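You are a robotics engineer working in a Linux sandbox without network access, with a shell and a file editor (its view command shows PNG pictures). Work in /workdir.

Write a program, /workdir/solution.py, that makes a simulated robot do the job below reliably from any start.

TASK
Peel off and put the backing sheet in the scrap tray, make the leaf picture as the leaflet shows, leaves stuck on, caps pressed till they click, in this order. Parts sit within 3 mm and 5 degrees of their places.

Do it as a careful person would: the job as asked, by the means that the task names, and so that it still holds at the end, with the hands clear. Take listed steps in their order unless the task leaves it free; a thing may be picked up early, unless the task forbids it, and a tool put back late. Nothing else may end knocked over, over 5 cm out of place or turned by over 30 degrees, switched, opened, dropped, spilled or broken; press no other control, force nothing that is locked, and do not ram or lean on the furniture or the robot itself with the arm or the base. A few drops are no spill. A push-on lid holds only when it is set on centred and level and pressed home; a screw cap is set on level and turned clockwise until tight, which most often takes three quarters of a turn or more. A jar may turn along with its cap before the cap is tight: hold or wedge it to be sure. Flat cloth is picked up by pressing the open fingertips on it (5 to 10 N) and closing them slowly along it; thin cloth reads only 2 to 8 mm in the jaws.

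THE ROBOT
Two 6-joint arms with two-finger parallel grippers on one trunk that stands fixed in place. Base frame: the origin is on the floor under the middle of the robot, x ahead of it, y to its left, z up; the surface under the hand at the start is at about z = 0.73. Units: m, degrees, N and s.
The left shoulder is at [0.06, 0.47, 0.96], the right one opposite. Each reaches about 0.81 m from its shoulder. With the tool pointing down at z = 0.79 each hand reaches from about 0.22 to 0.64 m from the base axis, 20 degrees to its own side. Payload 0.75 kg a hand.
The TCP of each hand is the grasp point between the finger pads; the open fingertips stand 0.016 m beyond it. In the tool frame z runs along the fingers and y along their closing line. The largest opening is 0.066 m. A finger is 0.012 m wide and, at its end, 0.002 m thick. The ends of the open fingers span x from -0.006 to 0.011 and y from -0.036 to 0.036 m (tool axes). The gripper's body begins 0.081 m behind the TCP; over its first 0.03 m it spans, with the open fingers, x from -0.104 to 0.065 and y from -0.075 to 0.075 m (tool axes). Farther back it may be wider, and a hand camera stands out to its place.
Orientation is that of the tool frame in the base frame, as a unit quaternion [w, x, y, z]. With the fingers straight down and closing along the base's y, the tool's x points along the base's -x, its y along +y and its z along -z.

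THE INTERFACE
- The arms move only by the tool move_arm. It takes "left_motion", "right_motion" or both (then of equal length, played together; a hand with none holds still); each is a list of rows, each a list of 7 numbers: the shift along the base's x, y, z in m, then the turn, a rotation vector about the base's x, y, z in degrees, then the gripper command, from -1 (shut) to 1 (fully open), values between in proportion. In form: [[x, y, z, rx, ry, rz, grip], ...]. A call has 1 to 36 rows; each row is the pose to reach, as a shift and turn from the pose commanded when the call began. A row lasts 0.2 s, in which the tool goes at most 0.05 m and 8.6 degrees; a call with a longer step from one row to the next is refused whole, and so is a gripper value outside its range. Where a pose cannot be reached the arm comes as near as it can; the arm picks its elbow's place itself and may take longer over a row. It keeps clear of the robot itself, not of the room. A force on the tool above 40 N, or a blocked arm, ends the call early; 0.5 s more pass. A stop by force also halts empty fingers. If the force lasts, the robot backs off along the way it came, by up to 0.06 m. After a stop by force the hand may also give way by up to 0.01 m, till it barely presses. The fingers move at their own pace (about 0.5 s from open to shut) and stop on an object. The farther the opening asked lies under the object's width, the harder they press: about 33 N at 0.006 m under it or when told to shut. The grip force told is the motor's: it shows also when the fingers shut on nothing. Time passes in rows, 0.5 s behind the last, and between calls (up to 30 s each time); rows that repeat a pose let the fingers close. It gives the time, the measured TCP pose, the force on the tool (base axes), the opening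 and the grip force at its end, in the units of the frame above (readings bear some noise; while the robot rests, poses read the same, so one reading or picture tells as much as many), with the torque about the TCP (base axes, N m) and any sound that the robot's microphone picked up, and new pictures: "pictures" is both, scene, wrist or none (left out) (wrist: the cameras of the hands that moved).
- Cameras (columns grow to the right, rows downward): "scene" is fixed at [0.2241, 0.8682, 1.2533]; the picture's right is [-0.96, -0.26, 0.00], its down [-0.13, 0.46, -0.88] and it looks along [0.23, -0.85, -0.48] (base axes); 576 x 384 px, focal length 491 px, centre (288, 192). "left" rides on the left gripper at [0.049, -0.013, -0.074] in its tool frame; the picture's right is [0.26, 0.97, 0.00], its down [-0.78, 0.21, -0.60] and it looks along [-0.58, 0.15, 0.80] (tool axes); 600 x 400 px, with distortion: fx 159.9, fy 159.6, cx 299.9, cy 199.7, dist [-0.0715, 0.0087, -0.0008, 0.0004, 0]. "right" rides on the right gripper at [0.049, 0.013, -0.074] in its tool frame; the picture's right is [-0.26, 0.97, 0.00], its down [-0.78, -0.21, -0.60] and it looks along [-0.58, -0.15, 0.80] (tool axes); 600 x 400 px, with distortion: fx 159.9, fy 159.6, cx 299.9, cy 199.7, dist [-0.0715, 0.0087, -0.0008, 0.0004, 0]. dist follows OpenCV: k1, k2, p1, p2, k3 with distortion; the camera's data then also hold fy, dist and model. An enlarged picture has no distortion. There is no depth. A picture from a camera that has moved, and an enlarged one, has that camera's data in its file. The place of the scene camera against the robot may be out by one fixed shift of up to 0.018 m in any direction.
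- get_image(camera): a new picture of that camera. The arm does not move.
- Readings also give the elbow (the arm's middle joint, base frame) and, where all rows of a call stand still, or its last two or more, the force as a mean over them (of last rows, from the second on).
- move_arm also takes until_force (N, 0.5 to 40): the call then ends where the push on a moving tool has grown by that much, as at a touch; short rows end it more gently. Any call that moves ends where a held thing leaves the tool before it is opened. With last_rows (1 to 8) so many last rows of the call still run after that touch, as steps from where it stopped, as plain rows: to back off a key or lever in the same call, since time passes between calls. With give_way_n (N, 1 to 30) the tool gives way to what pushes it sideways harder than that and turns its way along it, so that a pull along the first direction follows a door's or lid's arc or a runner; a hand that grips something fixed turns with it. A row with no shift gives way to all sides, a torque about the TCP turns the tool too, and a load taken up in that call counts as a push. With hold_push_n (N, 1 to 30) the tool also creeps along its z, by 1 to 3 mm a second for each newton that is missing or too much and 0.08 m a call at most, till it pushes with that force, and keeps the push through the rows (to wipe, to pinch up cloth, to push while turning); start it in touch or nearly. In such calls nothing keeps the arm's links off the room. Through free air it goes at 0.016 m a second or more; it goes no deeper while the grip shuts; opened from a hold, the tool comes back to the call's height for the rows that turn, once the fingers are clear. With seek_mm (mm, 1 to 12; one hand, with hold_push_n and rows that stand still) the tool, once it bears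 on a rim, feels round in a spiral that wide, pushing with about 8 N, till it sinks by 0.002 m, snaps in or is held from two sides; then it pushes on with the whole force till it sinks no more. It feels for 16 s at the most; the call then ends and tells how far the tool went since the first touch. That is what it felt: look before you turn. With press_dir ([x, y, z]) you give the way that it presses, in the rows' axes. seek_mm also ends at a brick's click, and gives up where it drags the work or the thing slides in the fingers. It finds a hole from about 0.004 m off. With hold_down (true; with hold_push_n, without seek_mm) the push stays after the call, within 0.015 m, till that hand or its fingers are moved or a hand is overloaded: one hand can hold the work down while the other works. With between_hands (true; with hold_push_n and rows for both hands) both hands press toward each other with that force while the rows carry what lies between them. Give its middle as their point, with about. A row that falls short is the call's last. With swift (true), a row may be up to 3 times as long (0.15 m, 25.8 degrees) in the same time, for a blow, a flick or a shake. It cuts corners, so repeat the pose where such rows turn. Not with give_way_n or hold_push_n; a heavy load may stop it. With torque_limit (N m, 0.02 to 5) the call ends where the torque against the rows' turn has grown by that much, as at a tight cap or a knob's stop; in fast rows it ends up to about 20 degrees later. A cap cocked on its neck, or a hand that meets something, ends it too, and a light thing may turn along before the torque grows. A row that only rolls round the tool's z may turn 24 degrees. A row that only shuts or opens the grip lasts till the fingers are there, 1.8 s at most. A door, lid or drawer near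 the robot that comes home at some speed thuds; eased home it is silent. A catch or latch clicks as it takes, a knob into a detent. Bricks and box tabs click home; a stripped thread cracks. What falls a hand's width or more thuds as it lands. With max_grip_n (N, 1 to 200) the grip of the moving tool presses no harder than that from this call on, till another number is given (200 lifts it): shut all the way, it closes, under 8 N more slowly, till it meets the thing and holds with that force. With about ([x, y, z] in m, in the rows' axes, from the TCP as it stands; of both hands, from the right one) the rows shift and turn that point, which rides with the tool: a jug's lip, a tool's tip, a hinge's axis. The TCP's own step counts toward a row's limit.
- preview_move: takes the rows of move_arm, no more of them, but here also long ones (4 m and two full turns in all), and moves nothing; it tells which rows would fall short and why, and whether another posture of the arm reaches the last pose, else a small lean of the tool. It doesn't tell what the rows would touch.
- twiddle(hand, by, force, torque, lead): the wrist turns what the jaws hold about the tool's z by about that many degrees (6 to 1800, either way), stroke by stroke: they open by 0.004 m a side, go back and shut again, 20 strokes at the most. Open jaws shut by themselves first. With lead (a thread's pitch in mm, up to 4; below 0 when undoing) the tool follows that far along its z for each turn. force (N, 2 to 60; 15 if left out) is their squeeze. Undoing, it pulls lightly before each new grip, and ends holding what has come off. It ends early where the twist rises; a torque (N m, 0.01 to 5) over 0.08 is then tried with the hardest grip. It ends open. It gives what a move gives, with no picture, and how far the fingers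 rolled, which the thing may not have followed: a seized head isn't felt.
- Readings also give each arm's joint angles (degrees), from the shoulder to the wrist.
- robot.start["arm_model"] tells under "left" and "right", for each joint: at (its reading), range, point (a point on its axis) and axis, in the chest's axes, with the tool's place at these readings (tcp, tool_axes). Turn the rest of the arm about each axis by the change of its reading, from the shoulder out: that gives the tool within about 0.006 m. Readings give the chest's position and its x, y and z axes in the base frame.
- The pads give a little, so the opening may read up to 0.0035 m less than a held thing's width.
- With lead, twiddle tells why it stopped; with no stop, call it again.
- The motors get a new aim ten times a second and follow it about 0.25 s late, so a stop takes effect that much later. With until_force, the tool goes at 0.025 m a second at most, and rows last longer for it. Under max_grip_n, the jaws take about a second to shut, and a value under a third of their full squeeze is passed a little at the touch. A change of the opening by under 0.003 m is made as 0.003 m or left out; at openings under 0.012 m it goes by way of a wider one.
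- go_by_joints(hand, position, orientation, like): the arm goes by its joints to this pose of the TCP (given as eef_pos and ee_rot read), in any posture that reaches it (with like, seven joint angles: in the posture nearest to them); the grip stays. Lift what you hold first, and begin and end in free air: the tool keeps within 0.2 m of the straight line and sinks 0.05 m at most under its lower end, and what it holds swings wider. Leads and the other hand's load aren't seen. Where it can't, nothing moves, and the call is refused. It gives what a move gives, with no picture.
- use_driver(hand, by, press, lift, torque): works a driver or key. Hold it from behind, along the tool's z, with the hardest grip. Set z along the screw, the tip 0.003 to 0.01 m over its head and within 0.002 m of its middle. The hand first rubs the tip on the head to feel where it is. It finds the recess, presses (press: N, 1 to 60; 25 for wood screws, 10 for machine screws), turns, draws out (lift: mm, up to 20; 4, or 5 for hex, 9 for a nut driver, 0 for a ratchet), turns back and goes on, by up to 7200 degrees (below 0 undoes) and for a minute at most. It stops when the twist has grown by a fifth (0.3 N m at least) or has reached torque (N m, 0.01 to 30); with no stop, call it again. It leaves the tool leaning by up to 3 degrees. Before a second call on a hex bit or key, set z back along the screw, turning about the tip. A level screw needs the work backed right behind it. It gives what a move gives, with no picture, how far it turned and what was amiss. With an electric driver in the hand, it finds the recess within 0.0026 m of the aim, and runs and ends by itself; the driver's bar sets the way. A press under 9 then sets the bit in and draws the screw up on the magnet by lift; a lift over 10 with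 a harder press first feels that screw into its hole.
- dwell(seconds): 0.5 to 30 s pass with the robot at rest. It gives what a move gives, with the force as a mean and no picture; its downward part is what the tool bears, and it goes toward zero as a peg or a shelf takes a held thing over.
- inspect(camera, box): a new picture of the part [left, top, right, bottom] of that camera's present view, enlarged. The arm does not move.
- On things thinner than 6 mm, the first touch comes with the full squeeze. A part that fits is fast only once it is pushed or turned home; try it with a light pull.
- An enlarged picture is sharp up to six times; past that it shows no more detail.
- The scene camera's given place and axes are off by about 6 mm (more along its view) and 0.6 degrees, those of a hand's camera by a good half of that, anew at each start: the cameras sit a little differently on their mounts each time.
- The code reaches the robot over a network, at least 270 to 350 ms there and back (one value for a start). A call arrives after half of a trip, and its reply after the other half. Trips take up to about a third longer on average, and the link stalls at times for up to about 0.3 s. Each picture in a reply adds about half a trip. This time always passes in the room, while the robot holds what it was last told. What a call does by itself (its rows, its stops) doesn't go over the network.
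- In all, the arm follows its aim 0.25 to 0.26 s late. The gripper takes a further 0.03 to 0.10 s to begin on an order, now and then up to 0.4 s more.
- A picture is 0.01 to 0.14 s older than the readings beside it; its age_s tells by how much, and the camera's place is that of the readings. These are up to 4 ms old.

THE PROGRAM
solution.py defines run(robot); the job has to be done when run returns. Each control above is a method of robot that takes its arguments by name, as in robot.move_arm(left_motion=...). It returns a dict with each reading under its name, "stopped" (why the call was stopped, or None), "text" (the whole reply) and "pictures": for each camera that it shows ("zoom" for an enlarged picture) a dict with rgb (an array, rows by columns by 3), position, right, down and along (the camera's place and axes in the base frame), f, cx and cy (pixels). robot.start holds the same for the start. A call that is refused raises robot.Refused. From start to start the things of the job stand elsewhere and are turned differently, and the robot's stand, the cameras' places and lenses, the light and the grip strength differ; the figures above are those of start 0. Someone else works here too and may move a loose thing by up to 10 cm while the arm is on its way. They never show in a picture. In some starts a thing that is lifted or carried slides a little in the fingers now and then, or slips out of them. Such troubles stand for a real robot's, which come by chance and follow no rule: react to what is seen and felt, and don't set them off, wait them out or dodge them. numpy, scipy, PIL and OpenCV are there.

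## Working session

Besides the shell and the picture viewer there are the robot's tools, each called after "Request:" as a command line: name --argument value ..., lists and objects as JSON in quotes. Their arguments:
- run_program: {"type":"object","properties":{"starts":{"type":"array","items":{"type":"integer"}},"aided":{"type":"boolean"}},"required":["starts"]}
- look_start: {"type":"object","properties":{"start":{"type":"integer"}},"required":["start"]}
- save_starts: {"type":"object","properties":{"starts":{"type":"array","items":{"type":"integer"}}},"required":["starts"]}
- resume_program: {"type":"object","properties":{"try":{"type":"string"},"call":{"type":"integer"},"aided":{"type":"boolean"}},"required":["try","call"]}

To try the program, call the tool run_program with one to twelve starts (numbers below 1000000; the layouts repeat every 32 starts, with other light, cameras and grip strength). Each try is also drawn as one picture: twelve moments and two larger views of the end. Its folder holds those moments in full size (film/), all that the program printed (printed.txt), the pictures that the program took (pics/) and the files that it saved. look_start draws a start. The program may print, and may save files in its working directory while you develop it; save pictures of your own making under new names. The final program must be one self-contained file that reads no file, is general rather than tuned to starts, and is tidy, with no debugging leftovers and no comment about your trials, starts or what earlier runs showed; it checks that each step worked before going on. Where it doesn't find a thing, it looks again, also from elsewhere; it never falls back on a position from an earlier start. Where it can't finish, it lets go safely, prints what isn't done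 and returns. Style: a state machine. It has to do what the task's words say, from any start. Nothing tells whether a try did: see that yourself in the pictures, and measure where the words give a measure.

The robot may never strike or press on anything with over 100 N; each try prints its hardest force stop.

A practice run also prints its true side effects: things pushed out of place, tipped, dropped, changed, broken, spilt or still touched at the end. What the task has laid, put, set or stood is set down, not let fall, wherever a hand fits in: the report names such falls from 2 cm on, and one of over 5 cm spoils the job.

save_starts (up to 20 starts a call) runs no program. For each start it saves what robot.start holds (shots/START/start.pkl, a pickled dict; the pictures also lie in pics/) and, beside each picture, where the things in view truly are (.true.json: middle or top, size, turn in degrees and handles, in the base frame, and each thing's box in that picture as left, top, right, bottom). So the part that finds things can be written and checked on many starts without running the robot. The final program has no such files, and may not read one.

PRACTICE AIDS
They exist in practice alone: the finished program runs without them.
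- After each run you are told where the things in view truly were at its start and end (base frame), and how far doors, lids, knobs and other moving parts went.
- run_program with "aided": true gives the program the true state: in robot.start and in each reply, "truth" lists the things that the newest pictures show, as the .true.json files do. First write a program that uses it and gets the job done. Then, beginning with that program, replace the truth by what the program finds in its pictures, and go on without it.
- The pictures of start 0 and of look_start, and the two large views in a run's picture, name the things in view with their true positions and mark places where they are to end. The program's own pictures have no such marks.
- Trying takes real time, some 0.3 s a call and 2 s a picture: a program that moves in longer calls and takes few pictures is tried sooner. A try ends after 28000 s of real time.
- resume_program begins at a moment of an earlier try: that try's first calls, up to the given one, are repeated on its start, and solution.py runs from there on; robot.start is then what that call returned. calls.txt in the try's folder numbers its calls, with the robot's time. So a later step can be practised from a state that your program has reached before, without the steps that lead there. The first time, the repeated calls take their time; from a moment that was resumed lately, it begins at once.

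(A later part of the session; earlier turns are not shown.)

```bash
cd /workdir && cat src/a_geom.py src/b_vision.py src/c_grip.py
```

```text
"""Makes the leaf picture: backing sheet to the tray, four leaves, the frame and four corner caps.

The hand cameras do all the seeing. Models of the parts are fitted to the edges in their pictures, together
with the errors of the arm that carries the camera, in a frame that is tied to the mat on the work board."""

from collections import Counter, namedtuple
from enum import Enum, auto
from functools import partial
from itertools import permutations, product

import cv2
import numpy as np
from scipy.ndimage import gaussian_filter, gaussian_filter1d, maximum_filter, uniform_filter
from scipy.spatial.transform import Rotation

MM = 0.001
DEG = np.pi / 180
AHEAD, LEFT, UP = np.eye(3)


class Setback(Exception):
    """A step didn't work."""


# ---------------------------------------------------------------- geometry

def turn(vector):
    """Rotation matrices of rotation vectors (radians)."""
    return Rotation.from_rotvec(np.reshape(vector, (-1, 3))).as_matrix().reshape(*np.shape(vector), 3)


def turn_of(matrix):
    return Rotation.from_matrix(matrix).as_rotvec()


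def times(amounts, vector):
    return np.asarray(amounts, float)[..., None] * vector


def turned(matrix, vector):
    return np.einsum("...ij,...j->...i", matrix, vector)


def length(v):
    return np.linalg.norm(v, axis=-1)


def unit(v):
    return times(1 / np.maximum(length(v), 1e-12), v)


def wrap(angle, period=2 * np.pi):
    return (angle + period / 2) % period - period / 2


def bearing(v):
    return np.arctan2(v[..., 1], v[..., 0])


def along(angle):
    return times(np.cos(angle), AHEAD) + times(np.sin(angle), LEFT)


def lattice(xs, ys, z=0.0):
    return np.stack(np.broadcast_arrays(np.reshape(xs, (-1, 1)), ys, z), -1)


def lowest(costs):
    """The index of the least value in an array."""
    return np.unravel_index(np.argmin(costs), np.shape(costs))


class Pose:
    """A place and an orientation, or an array of them; a @ b composes, pose(points) transforms."""

    def __init__(self, p=(0, 0, 0), R=np.eye(3)):
        self.shape = np.broadcast_shapes(np.shape(p)[:-1], np.shape(R)[:-2])
        self.p = np.broadcast_to(np.asarray(p, float), (*self.shape, 3)).copy()
        self.R = np.broadcast_to(R, (*self.shape, 3, 3)).copy()

    @staticmethod
    def flat(point, yaw=0.0):
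        return Pose(point, turn(times(yaw, UP)))

    def __getitem__(self, index):
        index = index if isinstance(index, tuple) else (index,)
        return Pose(self.p[(*index, slice(None))], self.R[(*index, slice(None), slice(None))])

    def __matmul__(self, other):
        return Pose(self(other.p), self.R @ other.R)

    def __call__(self, points):
        return turned(self.R, points) + self.p

    def __sub__(self, other):
        """The shift and turn, in outer axes, that bring other here."""
        return np.r_[self.p - other.p, turn_of(self.R @ other.R.T)]

    def listed(self):
        return Pose(self.p.reshape(-1, 3), self.R.reshape(-1, 3, 3))

    def inverse(self):
        return Pose(-self.R.T @ self.p, self.R.T)

    def moved(self, twist):
        return Pose(self.p + twist[:3], turn(twist[3:]) @ self.R)

    def shifted(self, shift):
        return Pose(self.p + shift, self.R)

    def raised(self, height):
        return self.shifted(times(height, UP))

    def levelled(self, z):
        return Pose.flat(np.r_[self.p[:2], z], self.yaw)

    @property
    def yaw(self):
        return bearing(self.R[..., 0])

    @property
    def lean(self):
        """Angle between the z axis and the vertical."""
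        return np.arccos(np.clip(self.R[..., 2, 2], -1, 1))


# ---------------------------------------------------------------- the arm

SHOULDER = {"left": np.array([0.06, 0.47, 0.96]), "right": np.array([0.06, -0.47, 0.96])}
UPPER_ARM = np.array([0.06, 0.0, 0.3])
FOREARM = 0.3
HAND_LENGTH = 0.1998
POINTING_DOWN = np.diag([-1.0, 1.0, -1.0])


def tool_axes(heading, tilt=0.0):
    """Fingers down, closing line level, then leaning by tilt toward heading."""
    return turn(times(heading, UP)) @ turn(times(tilt, -LEFT)) @ POINTING_DOWN


def heading_of(tool):
    return bearing(np.cross(tool.R[..., 1], UP))


def tilt_of(tool):
    return np.arctan2((tool.R[..., 2] * along(heading_of(tool))).sum(-1), -tool.R[..., 2, 2])


def joints_of(side, tool):
    """Waist, shoulder, elbow and the three wrist angles that give a tool pose."""
    wrist = tool.p - HAND_LENGTH * tool.R[..., 2] - SHOULDER[side]
    upper = length(UPPER_ARM)
    span = np.clip(length(wrist), 0.05, upper + FOREARM - 1e-7)
    line = np.arctan2(length(wrist[..., :2]), wrist[..., 2])
    at_shoulder = np.arccos((upper ** 2 + span ** 2 - FOREARM ** 2) / (2 * upper * span))
    forearm = line + np.arccos((FOREARM ** 2 + span ** 2 - upper ** 2) / (2 * FOREARM * span))
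    shoulder = line - at_shoulder - np.arctan2(UPPER_ARM[0], UPPER_ARM[2])
    m = turn(times(forearm, -LEFT)) @ turn(times(bearing(wrist), -UP)) @ tool.R
    return np.stack([bearing(wrist), shoulder, forearm - shoulder, bearing(m[..., 2]),
                     np.arccos(np.clip(m[..., 2, 2], -1, 1)), np.arctan2(m[..., 2, 1], -m[..., 2, 0])], -1)


def chain_of(side, joints):
    """Tool pose at these joint angles, and the twist of the tool (rows) per radian of each joint (columns)."""
    links = (0 * UP, UPPER_ARM, FOREARM * UP, 0 * UP, 0 * UP, HAND_LENGTH * UP)
    point, axes, hinges = SHOULDER[side], np.eye(3), []
    for angle, axis, link in zip(np.moveaxis(joints, -1, 0), (UP, LEFT, LEFT, UP, LEFT, UP), links):
        axes = axes @ turn(times(angle, axis))
        hinges.append((point, axes @ axis))
        point = point + axes @ link
    return Pose(point, axes), np.stack([np.concatenate([np.cross(a, point - p), a], -1) for p, a in hinges], -1)
# ---------------------------------------------------------------- pictures

def disc(radius):
    return cv2.getStructuringElement(cv2.MORPH_ELLIPSE, (2 * radius + 1,) * 2)


class View:
    """One picture with its lens; pose is the camera's (x right, y down, z along).

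    Colours have a fourth channel, blue against red, which shadows leave alone."""

    def __init__(self, picture):
        rgb = picture["rgb"].astype(np.float32)
        self.colour = np.dstack([rgb, np.minimum(150 * (rgb[..., 2] + 6) / (rgb[..., 0] + 6), 255)])
        self.focal = np.array([picture["f"], picture.get("fy", picture["f"])], float)
        self.centre = np.array([picture["cx"], picture["cy"]], float) - 0.5
        self.dist = np.array(picture.get("dist", np.zeros(5)), float)
        self.size = np.array(rgb.shape[1::-1])
        u, _, v = np.linalg.svd(np.array([picture["right"], picture["down"], picture["along"]]).T)
        self.pose = self.told = Pose(picture["position"], u @ v)
        self.hidden = np.zeros(rgb.shape[:2], np.uint8)

    def project(self, points):
        local = (points - self.pose.p) @ self.pose.R
        z = np.maximum(local[..., 2], np.maximum(length(local[..., :2]) / 3.2, 1e-6))
        x, y = local[..., 0] / z, local[..., 1] / z
        k1, k2, p1, p2, k3 = self.dist
        r2 = x * x + y * y
        k = 1 + r2 * (k1 + r2 * (k2 + r2 * k3))
        return np.stack([x * k + 2 * p1 * x * y + p2 * (r2 + 2 * x * x),
                         y * k + 2 * p2 * x * y + p1 * (r2 + 2 * y * y)], -1) * self.focal + self.centre

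    def shows(self, pixels, margin=3):
        inside = np.all((pixels >= margin) & (pixels <= self.size - 1 - margin), axis=-1)
        at = np.clip(pixels, 0, self.size - 1).astype(int)
        return inside & (self.hidden[at[..., 1], at[..., 0]] == 0)

    def sample(self, pixels, speck=0):
        """Colours at a grid of pixels, with light specks up to this many pixels wide taken out."""
        brush = disc(min(int(speck / 2), 15))
        at = pixels.astype(np.float32)
        return cv2.remap(cv2.morphologyEx(self.colour, cv2.MORPH_OPEN, brush), at[..., 0], at[..., 1],
                         cv2.INTER_LINEAR, borderMode=cv2.BORDER_REPLICATE)

    def from_above(self, centre, half, cell):
        """A level square of points round the centre, their colours, and which of them are in sight."""
        run = np.arange(-half, half, cell)
        points = centre + lattice(run, run)
        pixels = self.project(points)
        return points, self.sample(pixels), self.shows(pixels)

    def hide(self, corners, margin=0.002):
        """Masks the convex body with these corners."""
        shares = np.linspace(0, 1, 7)[:, None, None, None]
        pixels = self.project(corners[:, None] * shares + corners * (1 - shares)).reshape(-1, 2)
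        hull = cv2.convexHull(np.clip(pixels, -3000, 3000).astype(np.int32))
        cv2.fillConvexPoly(self.hidden, hull, 1)
        width = 2 * margin * self.focal[0] / max(length(corners - self.pose.p).mean(), 0.08)
        cv2.polylines(self.hidden, [hull], True, 1, max(1, int(width)))


class Edges:
    """Points on a body's edges, with their direction and outward side."""

    def __init__(self, points, tangents, outward):
        self.points = np.reshape(points, (-1, 3))
        self.tangents, self.outward = (np.broadcast_to(a, self.points.shape) for a in (tangents, outward))

    @staticmethod
    def joined(pieces):
        return Edges(*map(np.vstack, zip(*((e.points, e.tangents, e.outward) for e in pieces))))

    def __len__(self):
        return len(self.points)

    def __getitem__(self, keep):
        return Edges(self.points[keep], self.tangents[keep], self.outward[keep])

    def placed(self, pose):
        return Edges(pose(self.points), self.tangents @ pose.R.T, self.outward @ pose.R.T)


class Body:
    """Something with a pose to be fitted; spread holds the twists (columns) of one standard deviation.

    It may ride on a base. Its colour, weighted by a row of contrast, grows outward across its edges.
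    Light markings on it are up to speck wide."""

    half, speck = 0.1, 0.0
    contrast = np.array([[0.4, 0.4, 0.2, 0.0]])

    def __init__(self, pose=None, spread=np.zeros((6, 0)), outline=None):
        self.base, self.local, self.spread, self.outline = None, pose, spread, outline
        self.support, self.in_sight = 0.0, 0

    @property
    def pose(self):
        return self.base.pose @ self.local if self.base else self.local

    @pose.setter
    def pose(self, pose):
        self.local = self.base.pose.inverse() @ pose if self.base else pose

    @property
    def match(self):
        """The share of the edges in sight that the last fit found."""
        return self.support / max(self.in_sight, 12)

    def put(self, pose, spread, base=None):
        self.base = base
        self.pose, self.spread = pose, spread

    def loosen(self, spread):
        axes, sizes, _ = np.linalg.svd(np.hstack([self.spread, spread]), full_matrices=False)
        self.spread = (axes * sizes)[:, sizes > 1e-7]

    def silhouette(self, eye):
        """Its edges as seen from the eye, both in its own frame."""
        return self.outline

    def covers(self, points, eye):
        """Which of the points it hides from the eye."""
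        return np.zeros(len(points), bool)

    def edges_in(self, view, others=()):
        """The edges that show in the view, no more than one to a few pixels."""
        edges = self.silhouette(self.pose.inverse()(view.pose.p)).placed(self.pose)
        pixels = view.project(edges.points)
        large = self.half * view.focal[0] > 8 * length(self.pose.p - view.pose.p)
        apart = np.isin(np.arange(len(edges)), np.unique(pixels // 3 @ [1, 10000], return_index=True)[1])
        edges = edges[view.shows(pixels) & apart & large]
        for other in others:
            if other is not self and len(edges):
                edges = edges[~other.covers(edges.points, view.pose.p)]
        return edges


def spread_of(shift=0.0, angle=0.0):
    """Spread with independent shifts along and turns about the outer axes."""
    sigma = np.r_[np.broadcast_to(shift, 3), np.broadcast_to(angle, 3)]
    return np.diag(sigma)[:, sigma > 0]


def lying(shift, yaw):
    return spread_of((shift, shift, 0), (0, 0, yaw))


def edge_candidates(view, pixels, normals, contrast, reach, speck):
    """The four best steps in colour along each normal: their offsets (pixels) and strengths (0 to 1)."""
    offsets = np.arange(-reach - 3, reach + 3.01, 0.5)
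    line = pixels[:, None] + offsets[:, None] * normals[:, None]
    aside = 1.2 * np.c_[-normals[:, 1], normals[:, 0]][:, None]
    colours = sum(np.split(view.sample(np.vstack([line - aside, line, line + aside]), speck), 3)) / 3
    slope = 6 * gaussian_filter1d(colours, 1.8, axis=1, order=1)
    step = (slope @ contrast.T).max(-1)
    strength = (slope / (gaussian_filter1d(colours, 3.0, axis=1) + 12) @ contrast.T).max(-1)[:, 6:-6]
    before, here, after = step[:, 5:-7], step[:, 6:-6], step[:, 7:-5]
    peak = (here >= before) & (here > after) & (here > 4) & view.shows(line[:, 6:-6], 1)
    where = offsets[6:-6] + 0.25 * (before - after) / np.minimum(before - 2 * here + after, -1e-6)
    strength = np.where(peak & (strength > 0.08), strength, 0)
    best = np.argsort(-strength, axis=1)[:, :4]
    strength = np.take_along_axis(strength, best, 1)
    return np.take_along_axis(where, best, 1), np.minimum(strength / np.maximum(0.3, 0.6 * strength[:, :1]), 1)


def fit_edges(views, bodies, carrier=None, screens=(), tries=16):
    """Moves the bodies, and the carrier of the cameras, till their edges lie on those in the views.

    Their poses and spreads are the prior and become the result; screens only hide. Returns the coordinates
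    of the carrier's correction along its prior spread, and their covariance."""
    carrier = carrier or Body(Pose())
    everyone = [carrier] + sorted(bodies, key=lambda body: body.base is not None)
    priors = [body.local for body in everyone]
    mounts = [carrier.pose.inverse() @ view.pose for view in views]
    ends = np.cumsum([0] + [body.spread.shape[1] for body in everyone])
    slots = {body: slice(a, b) for body, a, b in zip(everyone, ends, ends[1:])}
    z, covariance = np.zeros(ends[-1]), np.eye(ends[-1])
    rng = np.random.default_rng(0)

    def measure(view, body, edges, narrowing):
        pixels = view.project(edges.points)
        per_metre = np.stack([view.project(edges.points + 1e-5 * e) - pixels for e in np.eye(3)], -1) / 1e-5
        normals = unit(turned(per_metre, edges.tangents))[:, ::-1] * [1, -1]
        normals *= np.sign((normals * turned(per_metre, edges.outward)).sum(1) + 1e-12)[:, None]
        pull = np.einsum("ni,nij->nj", normals, per_metre)
        rows = np.zeros((len(edges), len(z)))
        for mover, sign in ((carrier, -1), (body, 1), (body.base, 1)):
            if mover in slots:
                rows[:, slots[mover]] = sign * np.c_[pull, np.cross(edges.points - mover.pose.p, pull)] @ mover.spread
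        reach = np.clip(2.5 * narrowing * length(rows), 3, 70)
        where, strength = edge_candidates(view, pixels, normals, body.contrast, int(reach.max()),
                                          body.speck * np.median(length(pull)))
        grain = np.maximum(np.clip(view.focal[0] / 700, 0.7, 1.3), length(pull) * (0.0002 + body.speck / 10))
        owner = np.full(len(edges), everyone.index(body))
        return rows, where, strength * (np.abs(where) <= reach[:, None]), reach, grain, owner

    def descend(step):
        for share in (1 / 3, 1 / 4, 1 / 6, 1 / 9, 1 / 14, 1 / 24, 0, 0):
            scale = np.maximum(reach * share, grain)
            fits = strength / (1 + ((where - (rows @ step)[:, None]) / scale[:, None]) ** 2) ** 2
            weighted = rows.T * (fits.max(1) / scale ** 2 / 2)
            information = weighted @ rows + np.eye(len(z))
            step = np.linalg.solve(information, weighted @ where[np.arange(len(rows)), fits.argmax(1)] - z)
        return fits.max(1).sum() - 0.5 * (z + step) @ (z + step), step, information, fits.max(1)

    for body in bodies:
        body.support, body.in_sight = 0.0, 0
    for narrowing in (1.0, 0.25, 0.0):
        seen = [(view, body, body.edges_in(view, [*bodies, *screens])) for view in views for body in bodies]
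        found = [measure(view, body, edges, narrowing) for view, body, edges in seen if len(edges)]
        if not found:
            break
        rows, where, strength, reach, grain, owner = map(np.concatenate, zip(*found))
        starts = [0 * z] + [0.9 * rng.normal(size=len(z)) for _ in range(tries * (narrowing == 1))]
        _, step, information, fits = max(map(descend, starts), key=lambda result: result[0])
        z, covariance = z + step, np.linalg.inv(information)
        for index, (body, prior) in enumerate(zip(everyone, priors)):
            body.local = prior
            body.pose = body.pose.moved(body.spread @ z[slots[body]])
            body.support, body.in_sight = fits[owner == index].sum(), (owner == index).sum()
        for view, mount in zip(views, mounts):
            view.pose = carrier.pose @ mount
    for body, slot in slots.items():
        body.spread = body.spread @ np.linalg.cholesky(covariance[slot, slot])
    return z[slots[carrier]], covariance[slots[carrier], slots[carrier]]


def peaks(scores, width, least, count):
    """Indices of the highest local maxima."""
    tops = np.argwhere((scores == maximum_filter(scores, width)) & (scores > least))
    return sorted(map(tuple, tops), key=lambda index: -scores[index])[:count]


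def search(view, bodies, centre, half, count=3):
    """The likeliest poses, near the centre and on its level, of flat bodies that lie on top of each other."""
    cell, border = bodies[0].half / 28, 42
    points, colours, seen = view.from_above(centre, half + border * cell, cell)
    colours = gaussian_filter(colours, (0.8, 0.8, 0))
    yaws = np.arange(0, bodies[0].symmetry, 5 * DEG)
    size = len(points) - 2 * border
    scores = np.zeros((len(yaws), size, size), np.float32)
    for body in bodies:
        slopes = np.stack(np.gradient(colours, axis=(0, 1))) / (colours + 12) @ body.contrast.T
        steepness = np.hypot(*slopes) + 1e-6
        weight = np.minimum(steepness / 0.1, 1) * seen[..., None]
        responses = [gaussian_filter(maximum_filter((weight * np.maximum(
            np.tensordot(along(way)[:2], slopes, 1) / steepness, 0) ** 6).max(-1), 2), 0.7)
            for way in np.arange(24) * 15 * DEG]
        outline = body.outline[::len(body.outline) // 120 + 1]
        for score, yaw in zip(scores, yaws):
            edges = outline.placed(Pose.flat(0 * UP, yaw))
            ways = np.round(bearing(edges.outward) / (15 * DEG)).astype(int) % 24
            for way, (i, j) in zip(ways, np.round(edges.points[:, :2] / cell).astype(int) + border):
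                score += responses[way][i:i + size, j:j + size] / len(edges) / len(bodies)
    return [Pose.flat(points[i + border, j + border], wrap(yaws[k], bodies[0].symmetry))
            for k, i, j in peaks(scores, (5, 15, 15), 0.2, count)]
# ---------------------------------------------------------------- the gripper

OPENING = 0.066
FINGER_TIP = np.array([0.0034, 0.0, 0.016])
PAD = np.array([(0.0215, 0, -0.046), (0.0082, 0, 0.016), (-0.0014, 0, 0.016), (-0.023, 0, -0.046)])


def finger_edges(gap):
    """The edges of both fingertips that stand against the background, in the tool frame."""
    front, back = PAD[1:3] + LEFT * gap / 2
    lines = ((front, back - front, (0, -1, 1), np.linspace(0.2, 0.8, 6)),
             (back, 0.03 * np.array([-0.345, 0.093, -1]), (-0.5, -1, 0), np.linspace(0.1, 1, 12)),
             (front + LEFT * 0.0022, 0.03 * np.array([0.207, 0.424, -1]), (1, 0.5, 0.5), np.linspace(0.08, 0.8, 12)))
    return Edges.joined(Edges((start + times(shares, run) + 0.00012 * unit(outward)) * mirror, unit(run) * mirror,
                              unit(outward) * mirror)
                        for start, run, outward, shares in lines for mirror in ([1, 1, 1], [1, -1, 1]))


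def finger_solids(gap):
    """Convex pieces that cover both fingers, in the tool frame."""
    blade = [(0.0082, 0, 0.016), (0.0082, 0.0022, 0.016), (-0.0014, 0, 0.016), (-0.0014, 0.0022, 0.016),
             (0.0215, 0.003, -0.046), (0.0215, 0.029, -0.046), (-0.023, 0.006, -0.046), (-0.023, 0.029, -0.046)]
    root = [(x, y, z) for x, z in ((0.018, -0.033), (0.0275, -0.038), (0.031, -0.048), (0.022, -0.072),
                                   (-0.028, -0.072), (-0.022, -0.043)) for y in (0.003, 0.03)]
    return [(piece + LEFT * gap / 2) * [1, side, 1] for piece in (blade, root) for side in (1, -1)]


def gripper_points(gap):
    """Points on the ends of the open fingers and under the far edge of the gripper's body, in the tool frame."""
    return np.array([(PAD[tip] + share * (PAD[root] - PAD[tip]) + LEFT * (gap / 2 + out)) * [1, side, 1]
                     for tip, root in ((1, 0), (2, 3)) for side in (1, -1)
                     for share, out in ((0, -0.003), (0, 0.0022), (0.1, 0.005), (0.25, 0.009), (0.45, 0.014))]
                    + [(-0.104, y, -0.076) for y in np.linspace(-0.07, 0.07, 11)])


def tips_at(point, heading, tilt=0.0):
    """The tool pose that puts the middle of the fingertips at the point."""
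    return Pose(point, tool_axes(heading, tilt)) @ Pose(-FINGER_TIP)


def pad_point(tilt, depth):
    """The middle of the pads, in the tool frame, on the level that lies this far above their lowest corner."""
    axes = tool_axes(0, tilt)
    x, _, z = axes @ PAD.T
    low, level = z.argmin(), z.min() + depth
    return axes.T @ [(np.interp(level, z[low::-1], x[low::-1]) + np.interp(level, z[low:], x[low:])) / 2, 0, level]


def pads_at(point, heading, tilts, depth):
    """Tool poses that centre the pads on the point, with their lowest corner this far under it."""
    middles = np.reshape([pad_point(tilt, depth) for tilt in np.ravel(tilts)], (*np.shape(tilts), 3))
    return Pose(point, tool_axes(heading, tilts)) @ Pose(-middles)
```

```bash
cd /workdir && cat src/d_parts.py src/e_hand.py
```

```text
# ---------------------------------------------------------------- the parts

TABLE_Z = 0.730
BOARD_Z = 0.739
MAT_Z = 0.740
TILTS = np.arange(-30, 43, 6) * DEG
CORNERS = np.array([(-1, 1, 0), (-1, -1, 0), (1, 1, 0), (1, -1, 0)], float)
PIN_AT = 0.083
WINDOW_HALF = 0.035
WINDOW_AT = 0.041

NARROW_LEAF = MM * np.array([
    (-21.4, -17.8), (-22.4, -14.5), (-23.7, -9.6), (-22.2, -7), (-21, -1.8), (-21.7, 0), (-25.8, 1.6), (-17.8, 5.4),
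    (-18, 6.8), (-20, 7.1), (-27.8, 5.6), (-28, 6.6), (-25.2, 8.2), (-19.7, 9.4), (-14.8, 9), (-15, 17.6),
    (-8.2, 19.2), (-0.4, 24), (4.8, 25), (5.6, 21.9), (6.4, 21.4), (12.6, 21.6), (19.2, 23), (18.2, 20),
    (23.8, 15.6), (28, 13.6), (23.5, 10.3), (22, 6.4), (14.8, 4.2), (14.1, 3.2), (19.7, -0.4), (22.2, -2.6),
    (22.3, -5.7), (24, -9.2), (23.8, -13.4), (12.2, -15), (4.9, -12), (4.3, -13.1), (3.4, -21.4), (1.9, -25),
    (-6.2, -22.4), (-8.8, -23.2), (-13.1, -14), (-17, -16.2), (-20, -18.2)])
BROAD_LEAF = MM * np.array([
    (10.2, -27.7), (2.4, -27), (-0.6, -27.8), (-2.9, -23.1), (-7.4, -19), (-8.2, -20), (-9.7, -26), (-13.2, -13.8),
    (-20.9, -15.2), (-24.4, -14.8), (-26, -13), (-19.6, -12.8), (-15, -11.2), (-19.4, -10.4), (-25, -8.5),
    (-24.8, -7.3), (-22, -6), (-21.6, -4), (-26.4, 3.2), (-25.8, 6.7), (-26.1, 12.5), (-23.7, 11.4), (-18.8, 10.6),
    (-15.8, 20.5), (-13.6, 20.1), (-5.4, 27.9), (-3.5, 23.8), (-0.8, 20.7), (-1.2, 12.3), (3.1, 16), (7.6, 19.5),
    (10.5, 17.8), (16.6, 18.5), (17.6, 14.3), (16.9, 11.6), (17.3, 7.7), (11, 0.8), (11.2, -0.6), (14.7, -0.3),
    (19.6, -1.2), (23, -4.8), (25.8, -5.4), (26.4, -6.8), (21.2, -12.6), (18.9, -14), (18.9, -15.4), (20.7, -17.8),
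    (10.4, -18.4), (8.1, -19.5), (8.2, -21.6)])

# The leaflet's picture, in its order: colour, hue, outline, window of the frame, turn.
DESIGN = (("red", 5 * DEG, NARROW_LEAF, (1, 1), 25 * DEG),
          ("green", 95 * DEG, BROAD_LEAF, (1, -1), -25 * DEG),
          ("orange", 32 * DEG, BROAD_LEAF[::-1] * [1, -1], (-1, 1), 40 * DEG),
          ("purple", 285 * DEG, NARROW_LEAF[::-1] * [1, -1], (-1, -1), -35 * DEG))


def polygon_edges(corners, step):
    """Edges along a clockwise polygon at z = 0."""
    corners = np.c_[corners, np.zeros(len(corners))]
    runs = np.roll(corners, -1, 0) - corners
    counts = (length(runs) / step).astype(int)
    return Edges.joined(Edges(start + times((np.arange(count) + 0.5) / count, run), unit(run), np.cross(UP, unit(run)))
                        for start, run, count in zip(corners, runs, counts) if count)


def square_edges(half, corner, centre=0 * UP, sense=1):
    """The sides of a square, short of its corners; a hole has the sense -1."""
    run = np.linspace(corner - half, half - corner, int((half - corner) / 0.002) + 1)
    return Edges.joined(Edges(centre + half * side + times(run, np.cross(UP, side)), np.cross(UP, side), sense * side)
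                        for side in (AHEAD, LEFT, -AHEAD, -LEFT))


def ring_edges(radius, z, count):
    outward = along(np.arange(count) * 2 * np.pi / count)
    return Edges(radius * outward + UP * z, np.cross(UP, outward), outward)


def turned_outline(profile, eye, step):
    """The outline of a convex turned body, whose profile holds radii and heights, as seen from the eye."""
    points = np.vstack([ring_edges(radius, z, 48).points for radius, z in profile])
    sight = unit(-eye)
    across = unit(np.cross(sight, [0.8, 0.6, 0.0]))
    flat = (points - eye) @ np.c_[across, np.cross(sight, across)] / ((points - eye) @ sight)[:, None]
    hull = points[cv2.convexHull(flat.astype(np.float32), returnPoints=False)[:, 0]]
    runs = np.roll(hull, -1, 0) - hull
    spans = length(np.cross(runs, sight))
    marks, ends = np.arange(step / 2, spans.sum(), step), np.cumsum(spans)
    piece = np.searchsorted(ends, marks)
    points = hull[piece] + times(1 - (ends[piece] - marks) / spans[piece], runs[piece])
    return Edges(points, unit(runs[piece]), unit(np.cross(runs[piece], sight)))


def crossing(points, eye, z):
    """Where the lines of sight through the points cross the level z."""
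    drop = points[:, 2:] - eye[2]
    return (eye + (points - eye) * (z - eye[2]) / np.where(np.abs(drop) < 1e-6, -1e-6, drop))[:, :2]


def tilt_cost(tilts):
    return 0.25 * np.abs(tilts) / TILTS[-1]


class Part(Body):
    """A flat thing. Its origin is the middle of its top; wall is how much of its sides shows.

    It is taken at one of its holds, tool poses in its own frame, with the fingers open by gap; slack is
    how far it may shift in them, and play how far on its base."""

    name, thick, wall, symmetry, least_match = "", 0.0, 0.0, np.pi / 2, 0.42
    holds, hold_costs, gap, slack, play = None, None, OPENING, spread_of(0.001, 2 * DEG), spread_of()

    def clearance(self, xy):
        """Distance of points, in its own frame, from its outline; below zero inside."""
        return np.abs(xy).max(-1) - self.half

    def distance(self, points):
        """How far the points lie beside it."""
        return self.clearance(((points - self.pose.p) @ self.pose.R)[..., :2])

    @property
    def top(self):
        return self.pose.p[2]

    def silhouette(self, eye):
        edges = self.outline
        facing = ((eye - edges.points) * edges.outward).sum(1) > 0
        points = edges.points - times(self.wall * facing, UP)
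        clear = [self.clearance(crossing(points + 0.0007 * edges.outward, eye, -depth)) > 0
                 for depth in (0, self.wall / 2, self.wall)]
        return Edges(points, edges.tangents, edges.outward)[np.all(clear, 0)]

    def covers(self, points, eye):
        points, eye = self.pose.inverse()(points), self.pose.inverse()(eye)
        return np.any([(points[:, 2] < z + 0.001) & (self.clearance(crossing(points, eye, z)) < 0.003)
                       for z in (0, -self.thick / 2, -self.thick)], 0) & (self.thick > 0)

    def surroundings(self, margin=0.005):
        """The corners of a level square round it."""
        return self.pose.p + CORNERS * (self.half + margin)

    def alike(self, pose):
        """The poses that look the same as this one."""
        return pose[..., None] @ Pose.flat(0 * UP, np.arange(0, 2 * np.pi - 1e-6, self.symmetry))

    def nearest_to(self, pose):
        """Its pose, turned to the look-alike that is nearest to the given one."""
        spin = (self.pose.inverse() @ pose).yaw
        return self.pose @ Pose.flat(0 * UP, spin - wrap(spin, self.symmetry))

    def guesses(self, view, centre, half):
        """Poses near the centre at which it seems to show."""
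        return search(view, [self], np.r_[centre[:2], BOARD_Z + 0.003 + self.thick], half)

    def stances(self, guess):
        """The ways it may rest: axes, height of its origin over the floor, spread, and how unusual that is."""
        return [(guess.R, self.thick, lying(0.003 + self.half / 30, 4 * DEG), 0.0),
                (guess.R, self.thick + 0.004, spread_of(0.004, (0.004 / self.half, 0.004 / self.half, 4 * DEG)), 0.12)]

    def evidence(self, view):
        """How much the view speaks for or against its present stance, apart from its outline."""
        return 0.0

    def gripped(self, hold):
        """Its pose in the tool frame, once the fingers have shut on it."""
        return hold


class Board(Part):
    """The work board; it lies at a fixed place round its mat."""

    place = Pose((-0.06, 0, BOARD_Z - MAT_Z))

    def clearance(self, xy):
        return (np.abs(xy) - [0.175, 0.36]).max(-1)


class Stands(Part):
    """The board's row of four low stands for the leaves."""

    place = Pose((-0.17, 0, 0.747 - MAT_Z))

    def clearance(self, xy):
        return np.hypot(xy[..., 0], np.abs(np.abs(xy[..., 1]) - 0.09) - 0.045) - 0.011


class Mat(Part):
    name, half = "mat", 0.105
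    contrast = np.array([[0.9, 0.1, 0.0, 0.0]])

    def __init__(self):
        super().__init__(outline=square_edges(self.half, 0.003))


class Panel(Part):
    name, half, thick = "panel", 0.092, 0.006
    contrast = np.array([[0.4, 0.0, -1.0, 0.0]])

    def __init__(self):
        super().__init__(outline=square_edges(self.half, 0.003))


class Sheet(Part):
    """The backing sheet; one corner stands up as a tab."""

    name, half = "backing sheet", 0.077
    contrast = np.array([[-0.4, 0.0, -0.1, 0.0], [-0.9, 0.0, -0.1, 0.0], [0.0, 0.0, -1.0, 0.0]])
    tab, leans, gap = np.array([-0.056, -0.056, 0.011]), np.arange(-10, 41, 2.5) * DEG, 0.026

    def __init__(self):
        super().__init__(outline=square_edges(self.half, 0.008))
        axes = turn(times(self.leans, along(-np.pi / 4))) @ tool_axes(-np.pi / 4)
        self.holds, self.hold_costs = Pose(self.tab, axes) @ Pose(-FINGER_TIP), self.leans - self.leans[0]

    def silhouette(self, eye):
        return self.outline[:0] if self.base else self.outline

    def distance(self, points):
        return length((points - self.pose(self.tab))[..., :2]) - 0.025

    @property
    def top(self):
        return self.pose.p[2] + 0.03

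    def gripped(self, hold):
        return self.holds[0].inverse()


class Tray(Part):
    name, half, thick, depth, taper = "scrap tray", 0.1, 0.02, 0.016, 0.2
    contrast = np.array([[1.0, -0.8, 0.0, 0.0]])

    def __init__(self):
        super().__init__(outline=square_edges(self.half, 0.016))

    def silhouette(self, eye):
        edges = self.outline
        facing = ((eye - edges.points) * edges.outward).sum(1) > eye[2] * self.taper
        return Edges(edges.points - times(facing * self.thick, UP + self.taper * edges.outward),
                     edges.tangents, edges.outward)

    def stances(self, guess):
        return super().stances(guess)[:1]

    def distance(self, points):
        return np.abs(super().distance(points) + 0.003) - 0.003

    def contains(self, points):
        return super().distance(points) < 0

    def covers(self, points, eye):
        at_rim = crossing(self.pose.inverse()(points), self.pose.inverse()(eye), 0)
        return super().covers(points, eye) & ~(self.contains(points) & (self.clearance(at_rim) < -0.007))


class Frame(Part):
    name, half, thick, wall = "frame", 0.092, 0.008, 0.008
    place, gap, slack, least_match = Pose(UP * thick), 0.022, spread_of(0.001, 1 * DEG), 0.56
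    play = lying(0.001, 0.4 * DEG)

    def __init__(self):
        windows = [square_edges(WINDOW_HALF, 0.006, corner * WINDOW_AT, -1) for corner in CORNERS]
        super().__init__(outline=Edges.joined([square_edges(self.half, 0.003), *windows]))
        offsets, tilts = np.array([0.018, 0.024, 0.032, 0.045, 0.06])[:, None], TILTS[3:]
        self.holds = pads_at(times(offsets, -AHEAD) - UP * 0.003, 0, tilts, 0.0035).listed()
        self.hold_costs = (6 * (offsets - offsets[0]) + tilt_cost(tilts)).ravel()

    def silhouette(self, eye):
        edges = super().silhouette(eye)
        return edges[np.abs(edges.points).max(1) < PIN_AT] if self.base else edges

    def clearance(self, xy):
        return np.maximum(super().clearance(xy), WINDOW_HALF - np.abs(np.abs(xy) - WINDOW_AT).max(-1))

    def gripped(self, hold):
        square = turn(np.cross(hold.R[:, 1], LEFT)) @ hold.R
        return Pose(square @ hold.R.T @ hold.p * [1, 0, 1], square)


class Leaf(Part):
    half, thick, wall, symmetry, speck, cell = 0.03, 0.006, 0.003, 2 * np.pi, 0.004, 0.0002
    contrast = np.array([[0.4, 0.4, 0.2, 0.0], [0.0, 0.0, 0.0, -0.7]])

    def __init__(self, colour, hue, polygon, window, yaw):
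        super().__init__(outline=polygon_edges(polygon, 0.0018))
        self.name, self.hue, self.polygon = f"{colour} leaf", hue, polygon
        self.place = Pose.flat((*np.multiply(window, WINDOW_AT), self.thick), yaw)
        inside = cv2.fillPoly(np.zeros((400, 400), np.uint8), [np.round(polygon / self.cell + 200).astype(np.int32)], 1)
        self.distances = self.cell * (cv2.distanceTransform(1 - inside, cv2.DIST_L2, 5)
                                      - cv2.distanceTransform(inside, cv2.DIST_L2, 5))
        points, headings, costs = self._firm_lines()
        tilts = TILTS[2:]
        self.holds = pads_at(points[:, None, None], headings[:, None, None] + [[0], [np.pi]], tilts, 0.0029).listed()
        self.hold_costs = (costs[:, None, None] - costs.min() + tilt_cost([tilts, tilts])).ravel()

    def _firm_lines(self):
        """Closing lines between two opposite tips that stay firm when the fingers come a little off."""
        edges = polygon_edges(self.polygon, 0.0002)
        headings, offsets, band = np.arange(0, 180, 2) * DEG, np.arange(-18, 18.1, 0.5) * MM, 0.0047
        slopes, middles = np.zeros((2, len(headings), len(offsets)))
        for row, axes in enumerate(turn(times(headings, UP))):
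            points, outward = edges.points @ axes, edges.outward @ axes
            on_pad = np.abs(points[:, 0] - offsets[:, None]) < band
            touches = [np.where(on_pad, side * points[:, 1], -1).argmax(1) for side in (1, -1)]
            line = unit(points[touches[0]] - points[touches[1]])
            for touch, side in zip(touches, (1, -1)):
                at_rim = np.abs(points[touch, 0] - offsets) > band - 0.0003
                normal = np.where(at_rim[:, None], outward[touch], side * LEFT)
                slopes[row] = np.maximum(slopes[row], np.arccos(np.clip(side * (normal * line).sum(1), -1, 1)))
            middles[row] = (points[touches[0], 1] + points[touches[1], 1]) / 2
        costs = 0.3 * maximum_filter(slopes, (3, 9)) + 0.7 * uniform_filter(slopes, (5, 11)) + 8 * np.abs(offsets)
        rows, columns = np.transpose(peaks(-costs, (7, 15), -0.42, 12))
        points = np.c_[offsets[columns], middles[rows, columns], np.full(len(rows), -0.0015)]
        return Pose.flat(0 * UP, headings[rows])(points), headings[rows], costs[rows, columns]

    def guesses(self, view, centre, half):
        return [guess for guess in super().guesses(view, centre, half) if not self._other_colour(view, guess)]

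    def _other_colour(self, view, guess):
        _, colours, seen = view.from_above(guess.p, 0.014, 0.001)
        tint = (colours[..., :3] * seen[..., None]).sum((0, 1)) @ along(np.arange(3) * 120 * DEG)
        hues = np.array([row[1] for row in DESIGN])
        clear = length(tint) > 0.07 * (colours[..., :3] * seen[..., None]).sum()
        return clear and abs(wrap(bearing(tint) - self.hue)) > np.abs(wrap(bearing(tint) - hues)).min() + 12 * DEG

    def clearance(self, xy):
        cells = np.round(xy / self.cell + 200)
        inner = np.clip(cells, 0, 399).astype(int)
        return self.distances[inner[..., 1], inner[..., 0]] + self.cell * length(cells - inner)


class Hole(Body):
    """The hole in the open end of a cap; its wall is darker than its rim."""

    half, radius = 0.02, 0.00295
    contrast = np.array([[0.2, 0.8, 0.0, 0.0]])

    def __init__(self, pose):
        super().__init__(pose, spread_of(0.0005), ring_edges(self.radius, 0, 24))


class Cap(Part):
    """Its origin is its middle, and its z points to its closed end."""

    name, half, thick, symmetry, least_match = "cap", 0.0075, 0.006, 10 * DEG, 0.3
    holds, hold_costs, gap = pads_at(0 * UP, 0, TILTS, 0.004), tilt_cost(TILTS), 0.028
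    slack = spread_of((0.0003, 0.0001, 0.0003), (0, 1.5 * DEG, 0))
    contrast = np.array([[0.0, 0.0, 0.0, 1.0]])
    profile = MM * np.array([(7.37, -5.9), (7.37, 3.9), (4.4, 5.9)])

    def distance(self, points):
        return length((points - self.pose.p)[..., :2]) - self.half - 0.002 * np.sin(self.pose.lean)

    @property
    def top(self):
        return self.pose.p[2] + self.thick

    def silhouette(self, eye):
        return turned_outline(self.profile, eye, 0.001)

    def evidence(self, view):
        hole = Hole(self.pose @ Pose(-UP * self.thick))
        if unit(hole.pose.inverse()(view.pose.p))[2] > -0.25:
            return 0.0
        fit_edges([view], [hole], tries=4)
        return 0.7 * (hole.match - 0.45) * min(hole.in_sight / 12, 1)

    def covers(self, points, eye):
        return length(np.cross(unit(points - eye), self.pose.p - eye)) < 0.009

    def guesses(self, view, centre, half):
        """Brass is the least blue thing on the table."""
        points, colours, seen = view.from_above(np.r_[centre[:2], BOARD_Z + 0.003], half + 0.02, 0.001)
        blueness = cv2.morphologyEx(gaussian_filter(colours[..., 3], 0.8), cv2.MORPH_OPEN, disc(3))
        depth = seen * (1 - blueness / np.maximum(cv2.morphologyEx(blueness * seen, cv2.MORPH_CLOSE, disc(15)), 1))
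        shape = gaussian_filter(np.clip(depth / 0.14 - 0.5, 0, 1), 5.5)
        likely = (gaussian_filter(depth, 4.0) > 0.17) & (np.abs(points - centre)[..., :2].max(-1) < half)
        return [Pose(points[index]) for index in peaks(shape, 15, 0.3, 200) if likely[index]][:12]

    def stances(self, guess):
        def leaning(lean, count):
            return turn(times(np.arange(count) * 2 * np.pi / count, UP)) @ turn(LEFT * lean)

        return ([(np.eye(3), self.thick, lying(0.002, 0), 0.0), (turn(LEFT * np.pi), self.thick, lying(0.002, 0), 0.03)]
                + [(axes, self.half, lying(0.002, 18 * DEG), 0.08) for axes in leaning(np.pi / 2, 8)]
                + [(axes, 0.009, spread_of(0.002, (0.15, 0.15, 0)), 0.13) for axes in leaning(35 * DEG, 6)])

    def gripped(self, hold):
        return Pose(hold.p * [1, 0, 1], turn(np.cross(hold.R[:, 2], unit(hold.R[:, 2] * [1, 0, 1]))) @ hold.R)


class Pin(Part):
    """A corner pin of the panel; its origin is the middle of its top."""

    name, half, height, symmetry = "pin", 0.0023, 0.015, 10 * DEG
    holds, hold_costs, gap = pads_at(-0.007 * UP, 0, TILTS, 0.004), tilt_cost(TILTS), 0.016
    contrast = Cap.contrast
    profile = MM * np.array([(2.3, -7.0), (2.3, -1.0), (1.3, 0.0)])

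    def __init__(self, corner):
        super().__init__()
        self.place = Pose(corner * PIN_AT + UP * self.height)
        self.seat = Pose(UP * (Frame.thick + Cap.thick - self.height))

    def silhouette(self, eye):
        edges = turned_outline(self.profile, eye, 0.0005)
        return edges[edges.points[:, 2] > -0.004]
# ---------------------------------------------------------------- the hands

OFFSET_SIGMA = np.array([2.5, 1.2, 1.8, 3.0, 2.0, 2.5]) * DEG
PLAY_SIGMA = np.array([0.08, 0.2, 0.2, 0.25, 0.3, 0.4]) * DEG
SHIFT_SIGMA = np.array([0.015, 0.015, 0.004])
SCATTER = np.array([0.055, 0.13, 0.25, 0.1, 0.18, 0.12]) * DEG
STIFFNESS = np.array([2.5, 4.5, 4.8, 1.2, 2.6, 1.0]) / DEG
FINGER_BOX = [210, 100, 390, 220]
TRUNK_X = 0.148
HAND_CORNERS = np.array([(0.094, 0.025, -0.092), (0.094, -0.025, -0.092), (0.028, 0.102, -0.07),
                         (0.028, -0.102, -0.07), (0.053, 0, -0.185)])


class Link:
    """The robot, its newest readings, and how many clicks it has heard."""

    def __init__(self, robot):
        self.robot = robot
        self.readings = dict(robot.start)
        self.clicks = 0

    def call(self, control, **arguments):
        try:
            reply = getattr(self.robot, control)(**arguments)
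        except self.robot.Refused as refusal:
            raise Setback(f"the robot refused {control}: {refusal}")
        self.readings.update(reply)
        self.clicks += any(line.startswith("heard") and ("snap" in line or "click" in line)
                           for line in reply["text"].splitlines())
        return reply


def friction(joints):
    """How far each joint trails its aim while it slides."""
    reach = np.sin(joints[1] + 0.2) + np.sin(joints[1] + joints[2])
    return np.array([0.12, 0.2 + 0.43 * reach, 0.5, 0.17, 0.25, 0.12]) * DEG - 0.8 * SCATTER


def between(start, end, shares, point):
    """Tool poses that take a point of the tool straight from start to end, never turning to face the robot."""
    a, b = heading_of(start), heading_of(end)
    first, last = turn(-UP * a) @ start.R, turn(-UP * b) @ end.R
    axes = turn(times(a + shares * (b - a), UP)) @ turn(times(shares, turn_of(last @ first.T))) @ first
    return Pose(start(point) + times(shares, end(point) - start(point)), axes) @ Pose(-point)


class Hand:
    """One arm with its gripper and camera.

    The joints' readings are off by a fixed part and by play; both are estimated from pictures, so that
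    pose is where the tool truly is. The joints are soft: each is aimed ahead by its friction and by its sag,
    which is learnt from the readings. hold is the pose of the held part in the tool frame."""

    def __init__(self, link, side):
        self.link, self.side, self.sign = link, side, np.sign(SHOULDER[side][1])
        self.mount, self.wide, self.calibrated, self.located = None, None, False, False
        self.error = np.zeros(15)
        self.covariance = np.diag(np.r_[OFFSET_SIGMA, PLAY_SIGMA, SHIFT_SIGMA] ** 2)
        self.joints = self.aim = joints_of(side, self._read_pose())
        self.sag = np.zeros(6)
        self.opening = OPENING
        self.held, self.hold = None, None

    def reading(self, name):
        return self.link.readings[f"{self.side}_{name}"]

    def _read_pose(self):
        return Pose(self.reading("eef_pos"), Rotation.from_quat(np.roll(self.reading("ee_rot"), -1)).as_matrix())

    @property
    def gap(self):
        return self.reading("finger_gap")

    @property
    def pose(self):
        return chain_of(self.side, self.joints + self.error[:6] + self.error[6:12])[0].shifted(self.error[12:])

    def joints_for(self, tool):
        return joints_of(self.side, tool.shifted(-self.error[12:])) - self.error[:6] - self.error[6:12]

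    def strain(self, tools):
        """0 where the arm takes a pose with ease, 1 at the limit of a joint or close to the trunk."""
        joints = self.joints_for(tools)
        _, shoulder, elbow, roll, pitch, twist = np.moveaxis(joints, -1, 0) / DEG
        room = chain_of(self.side, joints)[0][..., None](HAND_CORNERS)[..., 0].min(-1) - TRUNK_X
        beyond = length(tools((0, 0, -HAND_LENGTH)) - SHOULDER[self.side]) - 0.59
        return np.max([abs(twist) / 1500, (shoulder - 52) / 16, (55 - elbow) / 27, (elbow - 140) / 25, (abs(roll) - 40) / 40,
                       (25 - pitch) / 13, (pitch - 100) / 20, (abs(twist) - 135) / 30, (0.04 - room) / 0.03,
                       (abs(heading_of(tools)) / DEG - 85) / 45], 0) + 30 * np.maximum(beyond, 0)

    def _moved_to(self, joints):
        """Takes new joint readings; the further a joint went, the less is known of its play."""
        travel = np.abs(joints - self.joints)
        kept = np.exp(-travel / (3 * DEG))
        fade = np.r_[np.ones(6), kept, np.ones(3)]
        noise = np.r_[travel * 0.002 * DEG, PLAY_SIGMA ** 2 * (1 - kept ** 2), np.zeros(3)]
        self.error = self.error * fade
        self.covariance = self.covariance * np.outer(fade, fade) + np.diag(noise)
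        self.joints = joints

    def _play(self, aims, **options):
        """Runs rows that take the joints' aim through these values."""
        start, tools = chain_of(self.side, self.aim)[0], chain_of(self.side, aims)[0]
        twists = np.array([np.zeros(6)] + [tools[row] - start for row in range(len(aims))])
        rows = []
        for last, twist in zip(twists, twists[1:]):
            count = int(max(length((twist - last)[:3]) / 0.045, length((twist - last)[3:]) / (8 * DEG))) + 1
            rows += [[*t[:3], *t[3:] / DEG, 2 * self.opening / OPENING - 1]
                     for t in np.linspace(last, twist, count + 1)[1:]]
        reply = self.link.call("move_arm", **{f"{self.side}_motion": np.array(rows).tolist()}, **options)
        self._moved_to(joints_of(self.side, self._read_pose()))
        self.aim = self.joints if reply["stopped"] else aims[-1]
        if reply["stopped"]:
            raise Setback(f"the {self.side} arm was stopped: {reply['stopped']}")
        return reply

    def _drive(self, path, trust, loads=0.0, **options):
        """Takes the joints along the path, aiming ahead of each moving one by its friction and its load."""
        here, lead, aims = self.joints, np.zeros(6), []
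        for joints in path:
            going = np.abs(joints - here) > 0.01 * DEG
            lead = np.where(going, np.sign(joints - here) * friction(joints), lead)
            here = np.where(going, joints, here)
            aims.append(here + self.sag + lead)
        reply = self._play(np.array(aims) + loads / STIFFNESS, **options)
        if "out of reach" in reply["text"]:
            self.aim = self.joints + self.sag
        else:
            self.sag = self.sag + trust * (here - self.joints)
        return reply

    def move(self, *goals, step=0.02, trust=0.9):
        """Takes the fingertips along straight lines through the goals, easing into each."""
        path, start = [], self.pose
        for goal in goals:
            swing = abs(heading_of(goal) - heading_of(start)) + length(goal.R[2] - start.R[2])
            count = int(max(length(goal.p - start.p) / step, swing / (6 * DEG))) + 1
            shares = np.r_[np.arange(1, count), count - np.array([0.4, 0.12, 0])] / count
            path += list(self.joints_for(between(start, goal, shares, FINGER_TIP)))
            start = goal
        for rows in np.array_split(path, len(path) // (9 if self.held else 22) + 1):
            self._drive(rows, trust)

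    def miss(self, goal, point):
        """The shift of a point of the tool, and the turn, that are left to go."""
        return np.r_[goal(point) - self.pose(point), (goal - self.pose)[3:]]

    def nudge(self, goal, point, weights, trust=0.35):
        """One small step toward the goal, made with as few joints as will do: each brings its scatter."""
        pose, jacobian = chain_of(self.side, self.joints)
        effect = np.vstack([jacobian[:3] + np.cross(jacobian[3:].T, pose.R @ point).T, jacobian[3:]]) / weights[:, None]
        wanted, best = self.miss(goal, point) / weights, (np.inf, None)
        for used in np.ndindex((2,) * 6):
            columns = effect * used
            step = np.linalg.solve(columns.T @ columns + 1000 * np.eye(6), columns.T @ wanted)
            left = length(wanted - effect @ step)
            cost = left ** 2 + 100 * max(left - 0.7, 0) + np.sum((columns * SCATTER) ** 2)
            if cost < best[0]:
                best = (cost, step)
        return self._drive([self.joints + best[1]], trust)

    def settle(self, goal, point=FINGER_TIP, across=0.0007, height=0.001, angle=1.0 * DEG):
        """Steps a point of the tool to the goal, within these tolerances."""
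        weights = np.array([across, across, height, angle, angle, angle])
        for _ in range(12):
            if length(self.miss(goal, point) / weights) < 1:
                return
            self.nudge(goal, point, weights)
        if length(self.miss(goal, point) / weights) > 3:
            raise Setback(f"the {self.side} hand doesn't get where it should")

    def press(self, goal, point, force):
        """Goes toward the goal and then builds up a downward push at a point of the tool."""
        path = self.joints_for(between(self.pose, goal, np.minimum(np.arange(1, 9) / 3, 1), point))
        pose, jacobian = chain_of(self.side, path[-1])
        load = jacobian.T @ np.r_[-UP, np.cross(pose.R @ point, -UP)]
        return self._drive(path, 0, times(force * np.clip((np.arange(8) - 2) / 4, 0, 1), load))

    def relax(self):
        return self._drive([self.joints] * 2, 0)

    def open_to(self, gap):
        if gap != self.opening:
            self.opening = gap
            self.relax()

    def _placed(self, view):
        view.pose = self.pose @ self.mount.pose @ Pose(R=self.wide.told.R.T @ view.told.R)
        for solid in finger_solids(self.gap):
            view.hide(self.pose(solid))
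        return view

    def _enlarged(self, box):
        return View(self.link.call("inspect", camera=self.side, box=[int(v) for v in box])["pictures"]["zoom"])

    def picture(self):
        self.wide = View(self._drive([self.joints], 0, pictures="wrist")["pictures"][self.side])
        self.mount = self.mount or Body(self._read_pose().inverse() @ self.wide.told, spread_of(0.003, 0.007))
        return self._placed(self.wide)

    def zoom(self, points):
        """An enlarged picture that shows the points; it follows a plain picture from the same place."""
        pixels = np.clip(self.wide.project(points), 0, self.wide.size)
        low, high = pixels.min(0), pixels.max(0)
        half = np.clip(np.max((high - low) / self.wide.size) * 0.5, 1 / 12, 0.35) * self.wide.size
        middle = np.clip((low + high) / 2, half, self.wide.size - half)
        return self._placed(self._enlarged(np.r_[middle - half, middle + half]))

    def calibrate(self):
        """Finds how the camera sits on the hand, from where it sees the fingertips."""
        self.picture()
        view = self._enlarged(FINGER_BOX)
        view.pose = self.mount.pose @ Pose(R=self.wide.told.R.T @ view.told.R)
        mount, fingers = Body(self.mount.pose, self.mount.spread), Body(Pose(), outline=finger_edges(self.gap))
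        fit_edges([view], [fingers], mount)
        if fingers.match > 0.78:
            self.mount, self.calibrated = mount, True
        return self.calibrated

    def doubt(self, share):
        """Forgets a share of what is known about the arm's errors."""
        self.covariance = self.covariance + np.diag((share * np.r_[OFFSET_SIGMA, PLAY_SIGMA, SHIFT_SIGMA]) ** 2)

    def fit(self, views, bodies, screens=(), tries=16):
        """Fits the bodies and this hand's own pose to its views."""
        jacobian = chain_of(self.side, self.joints)[1]
        root = np.linalg.cholesky(self.covariance)
        carrier = Body(self.pose, np.hstack([jacobian, jacobian, np.eye(6, 3)]) @ root)
        step, covariance = fit_edges(views, bodies, carrier, screens, tries)
        self.error = self.error + root @ step
        self.covariance = root @ covariance @ root.T + np.diag(np.r_[np.zeros(6), (PLAY_SIGMA / 4) ** 2, np.zeros(3)])
```

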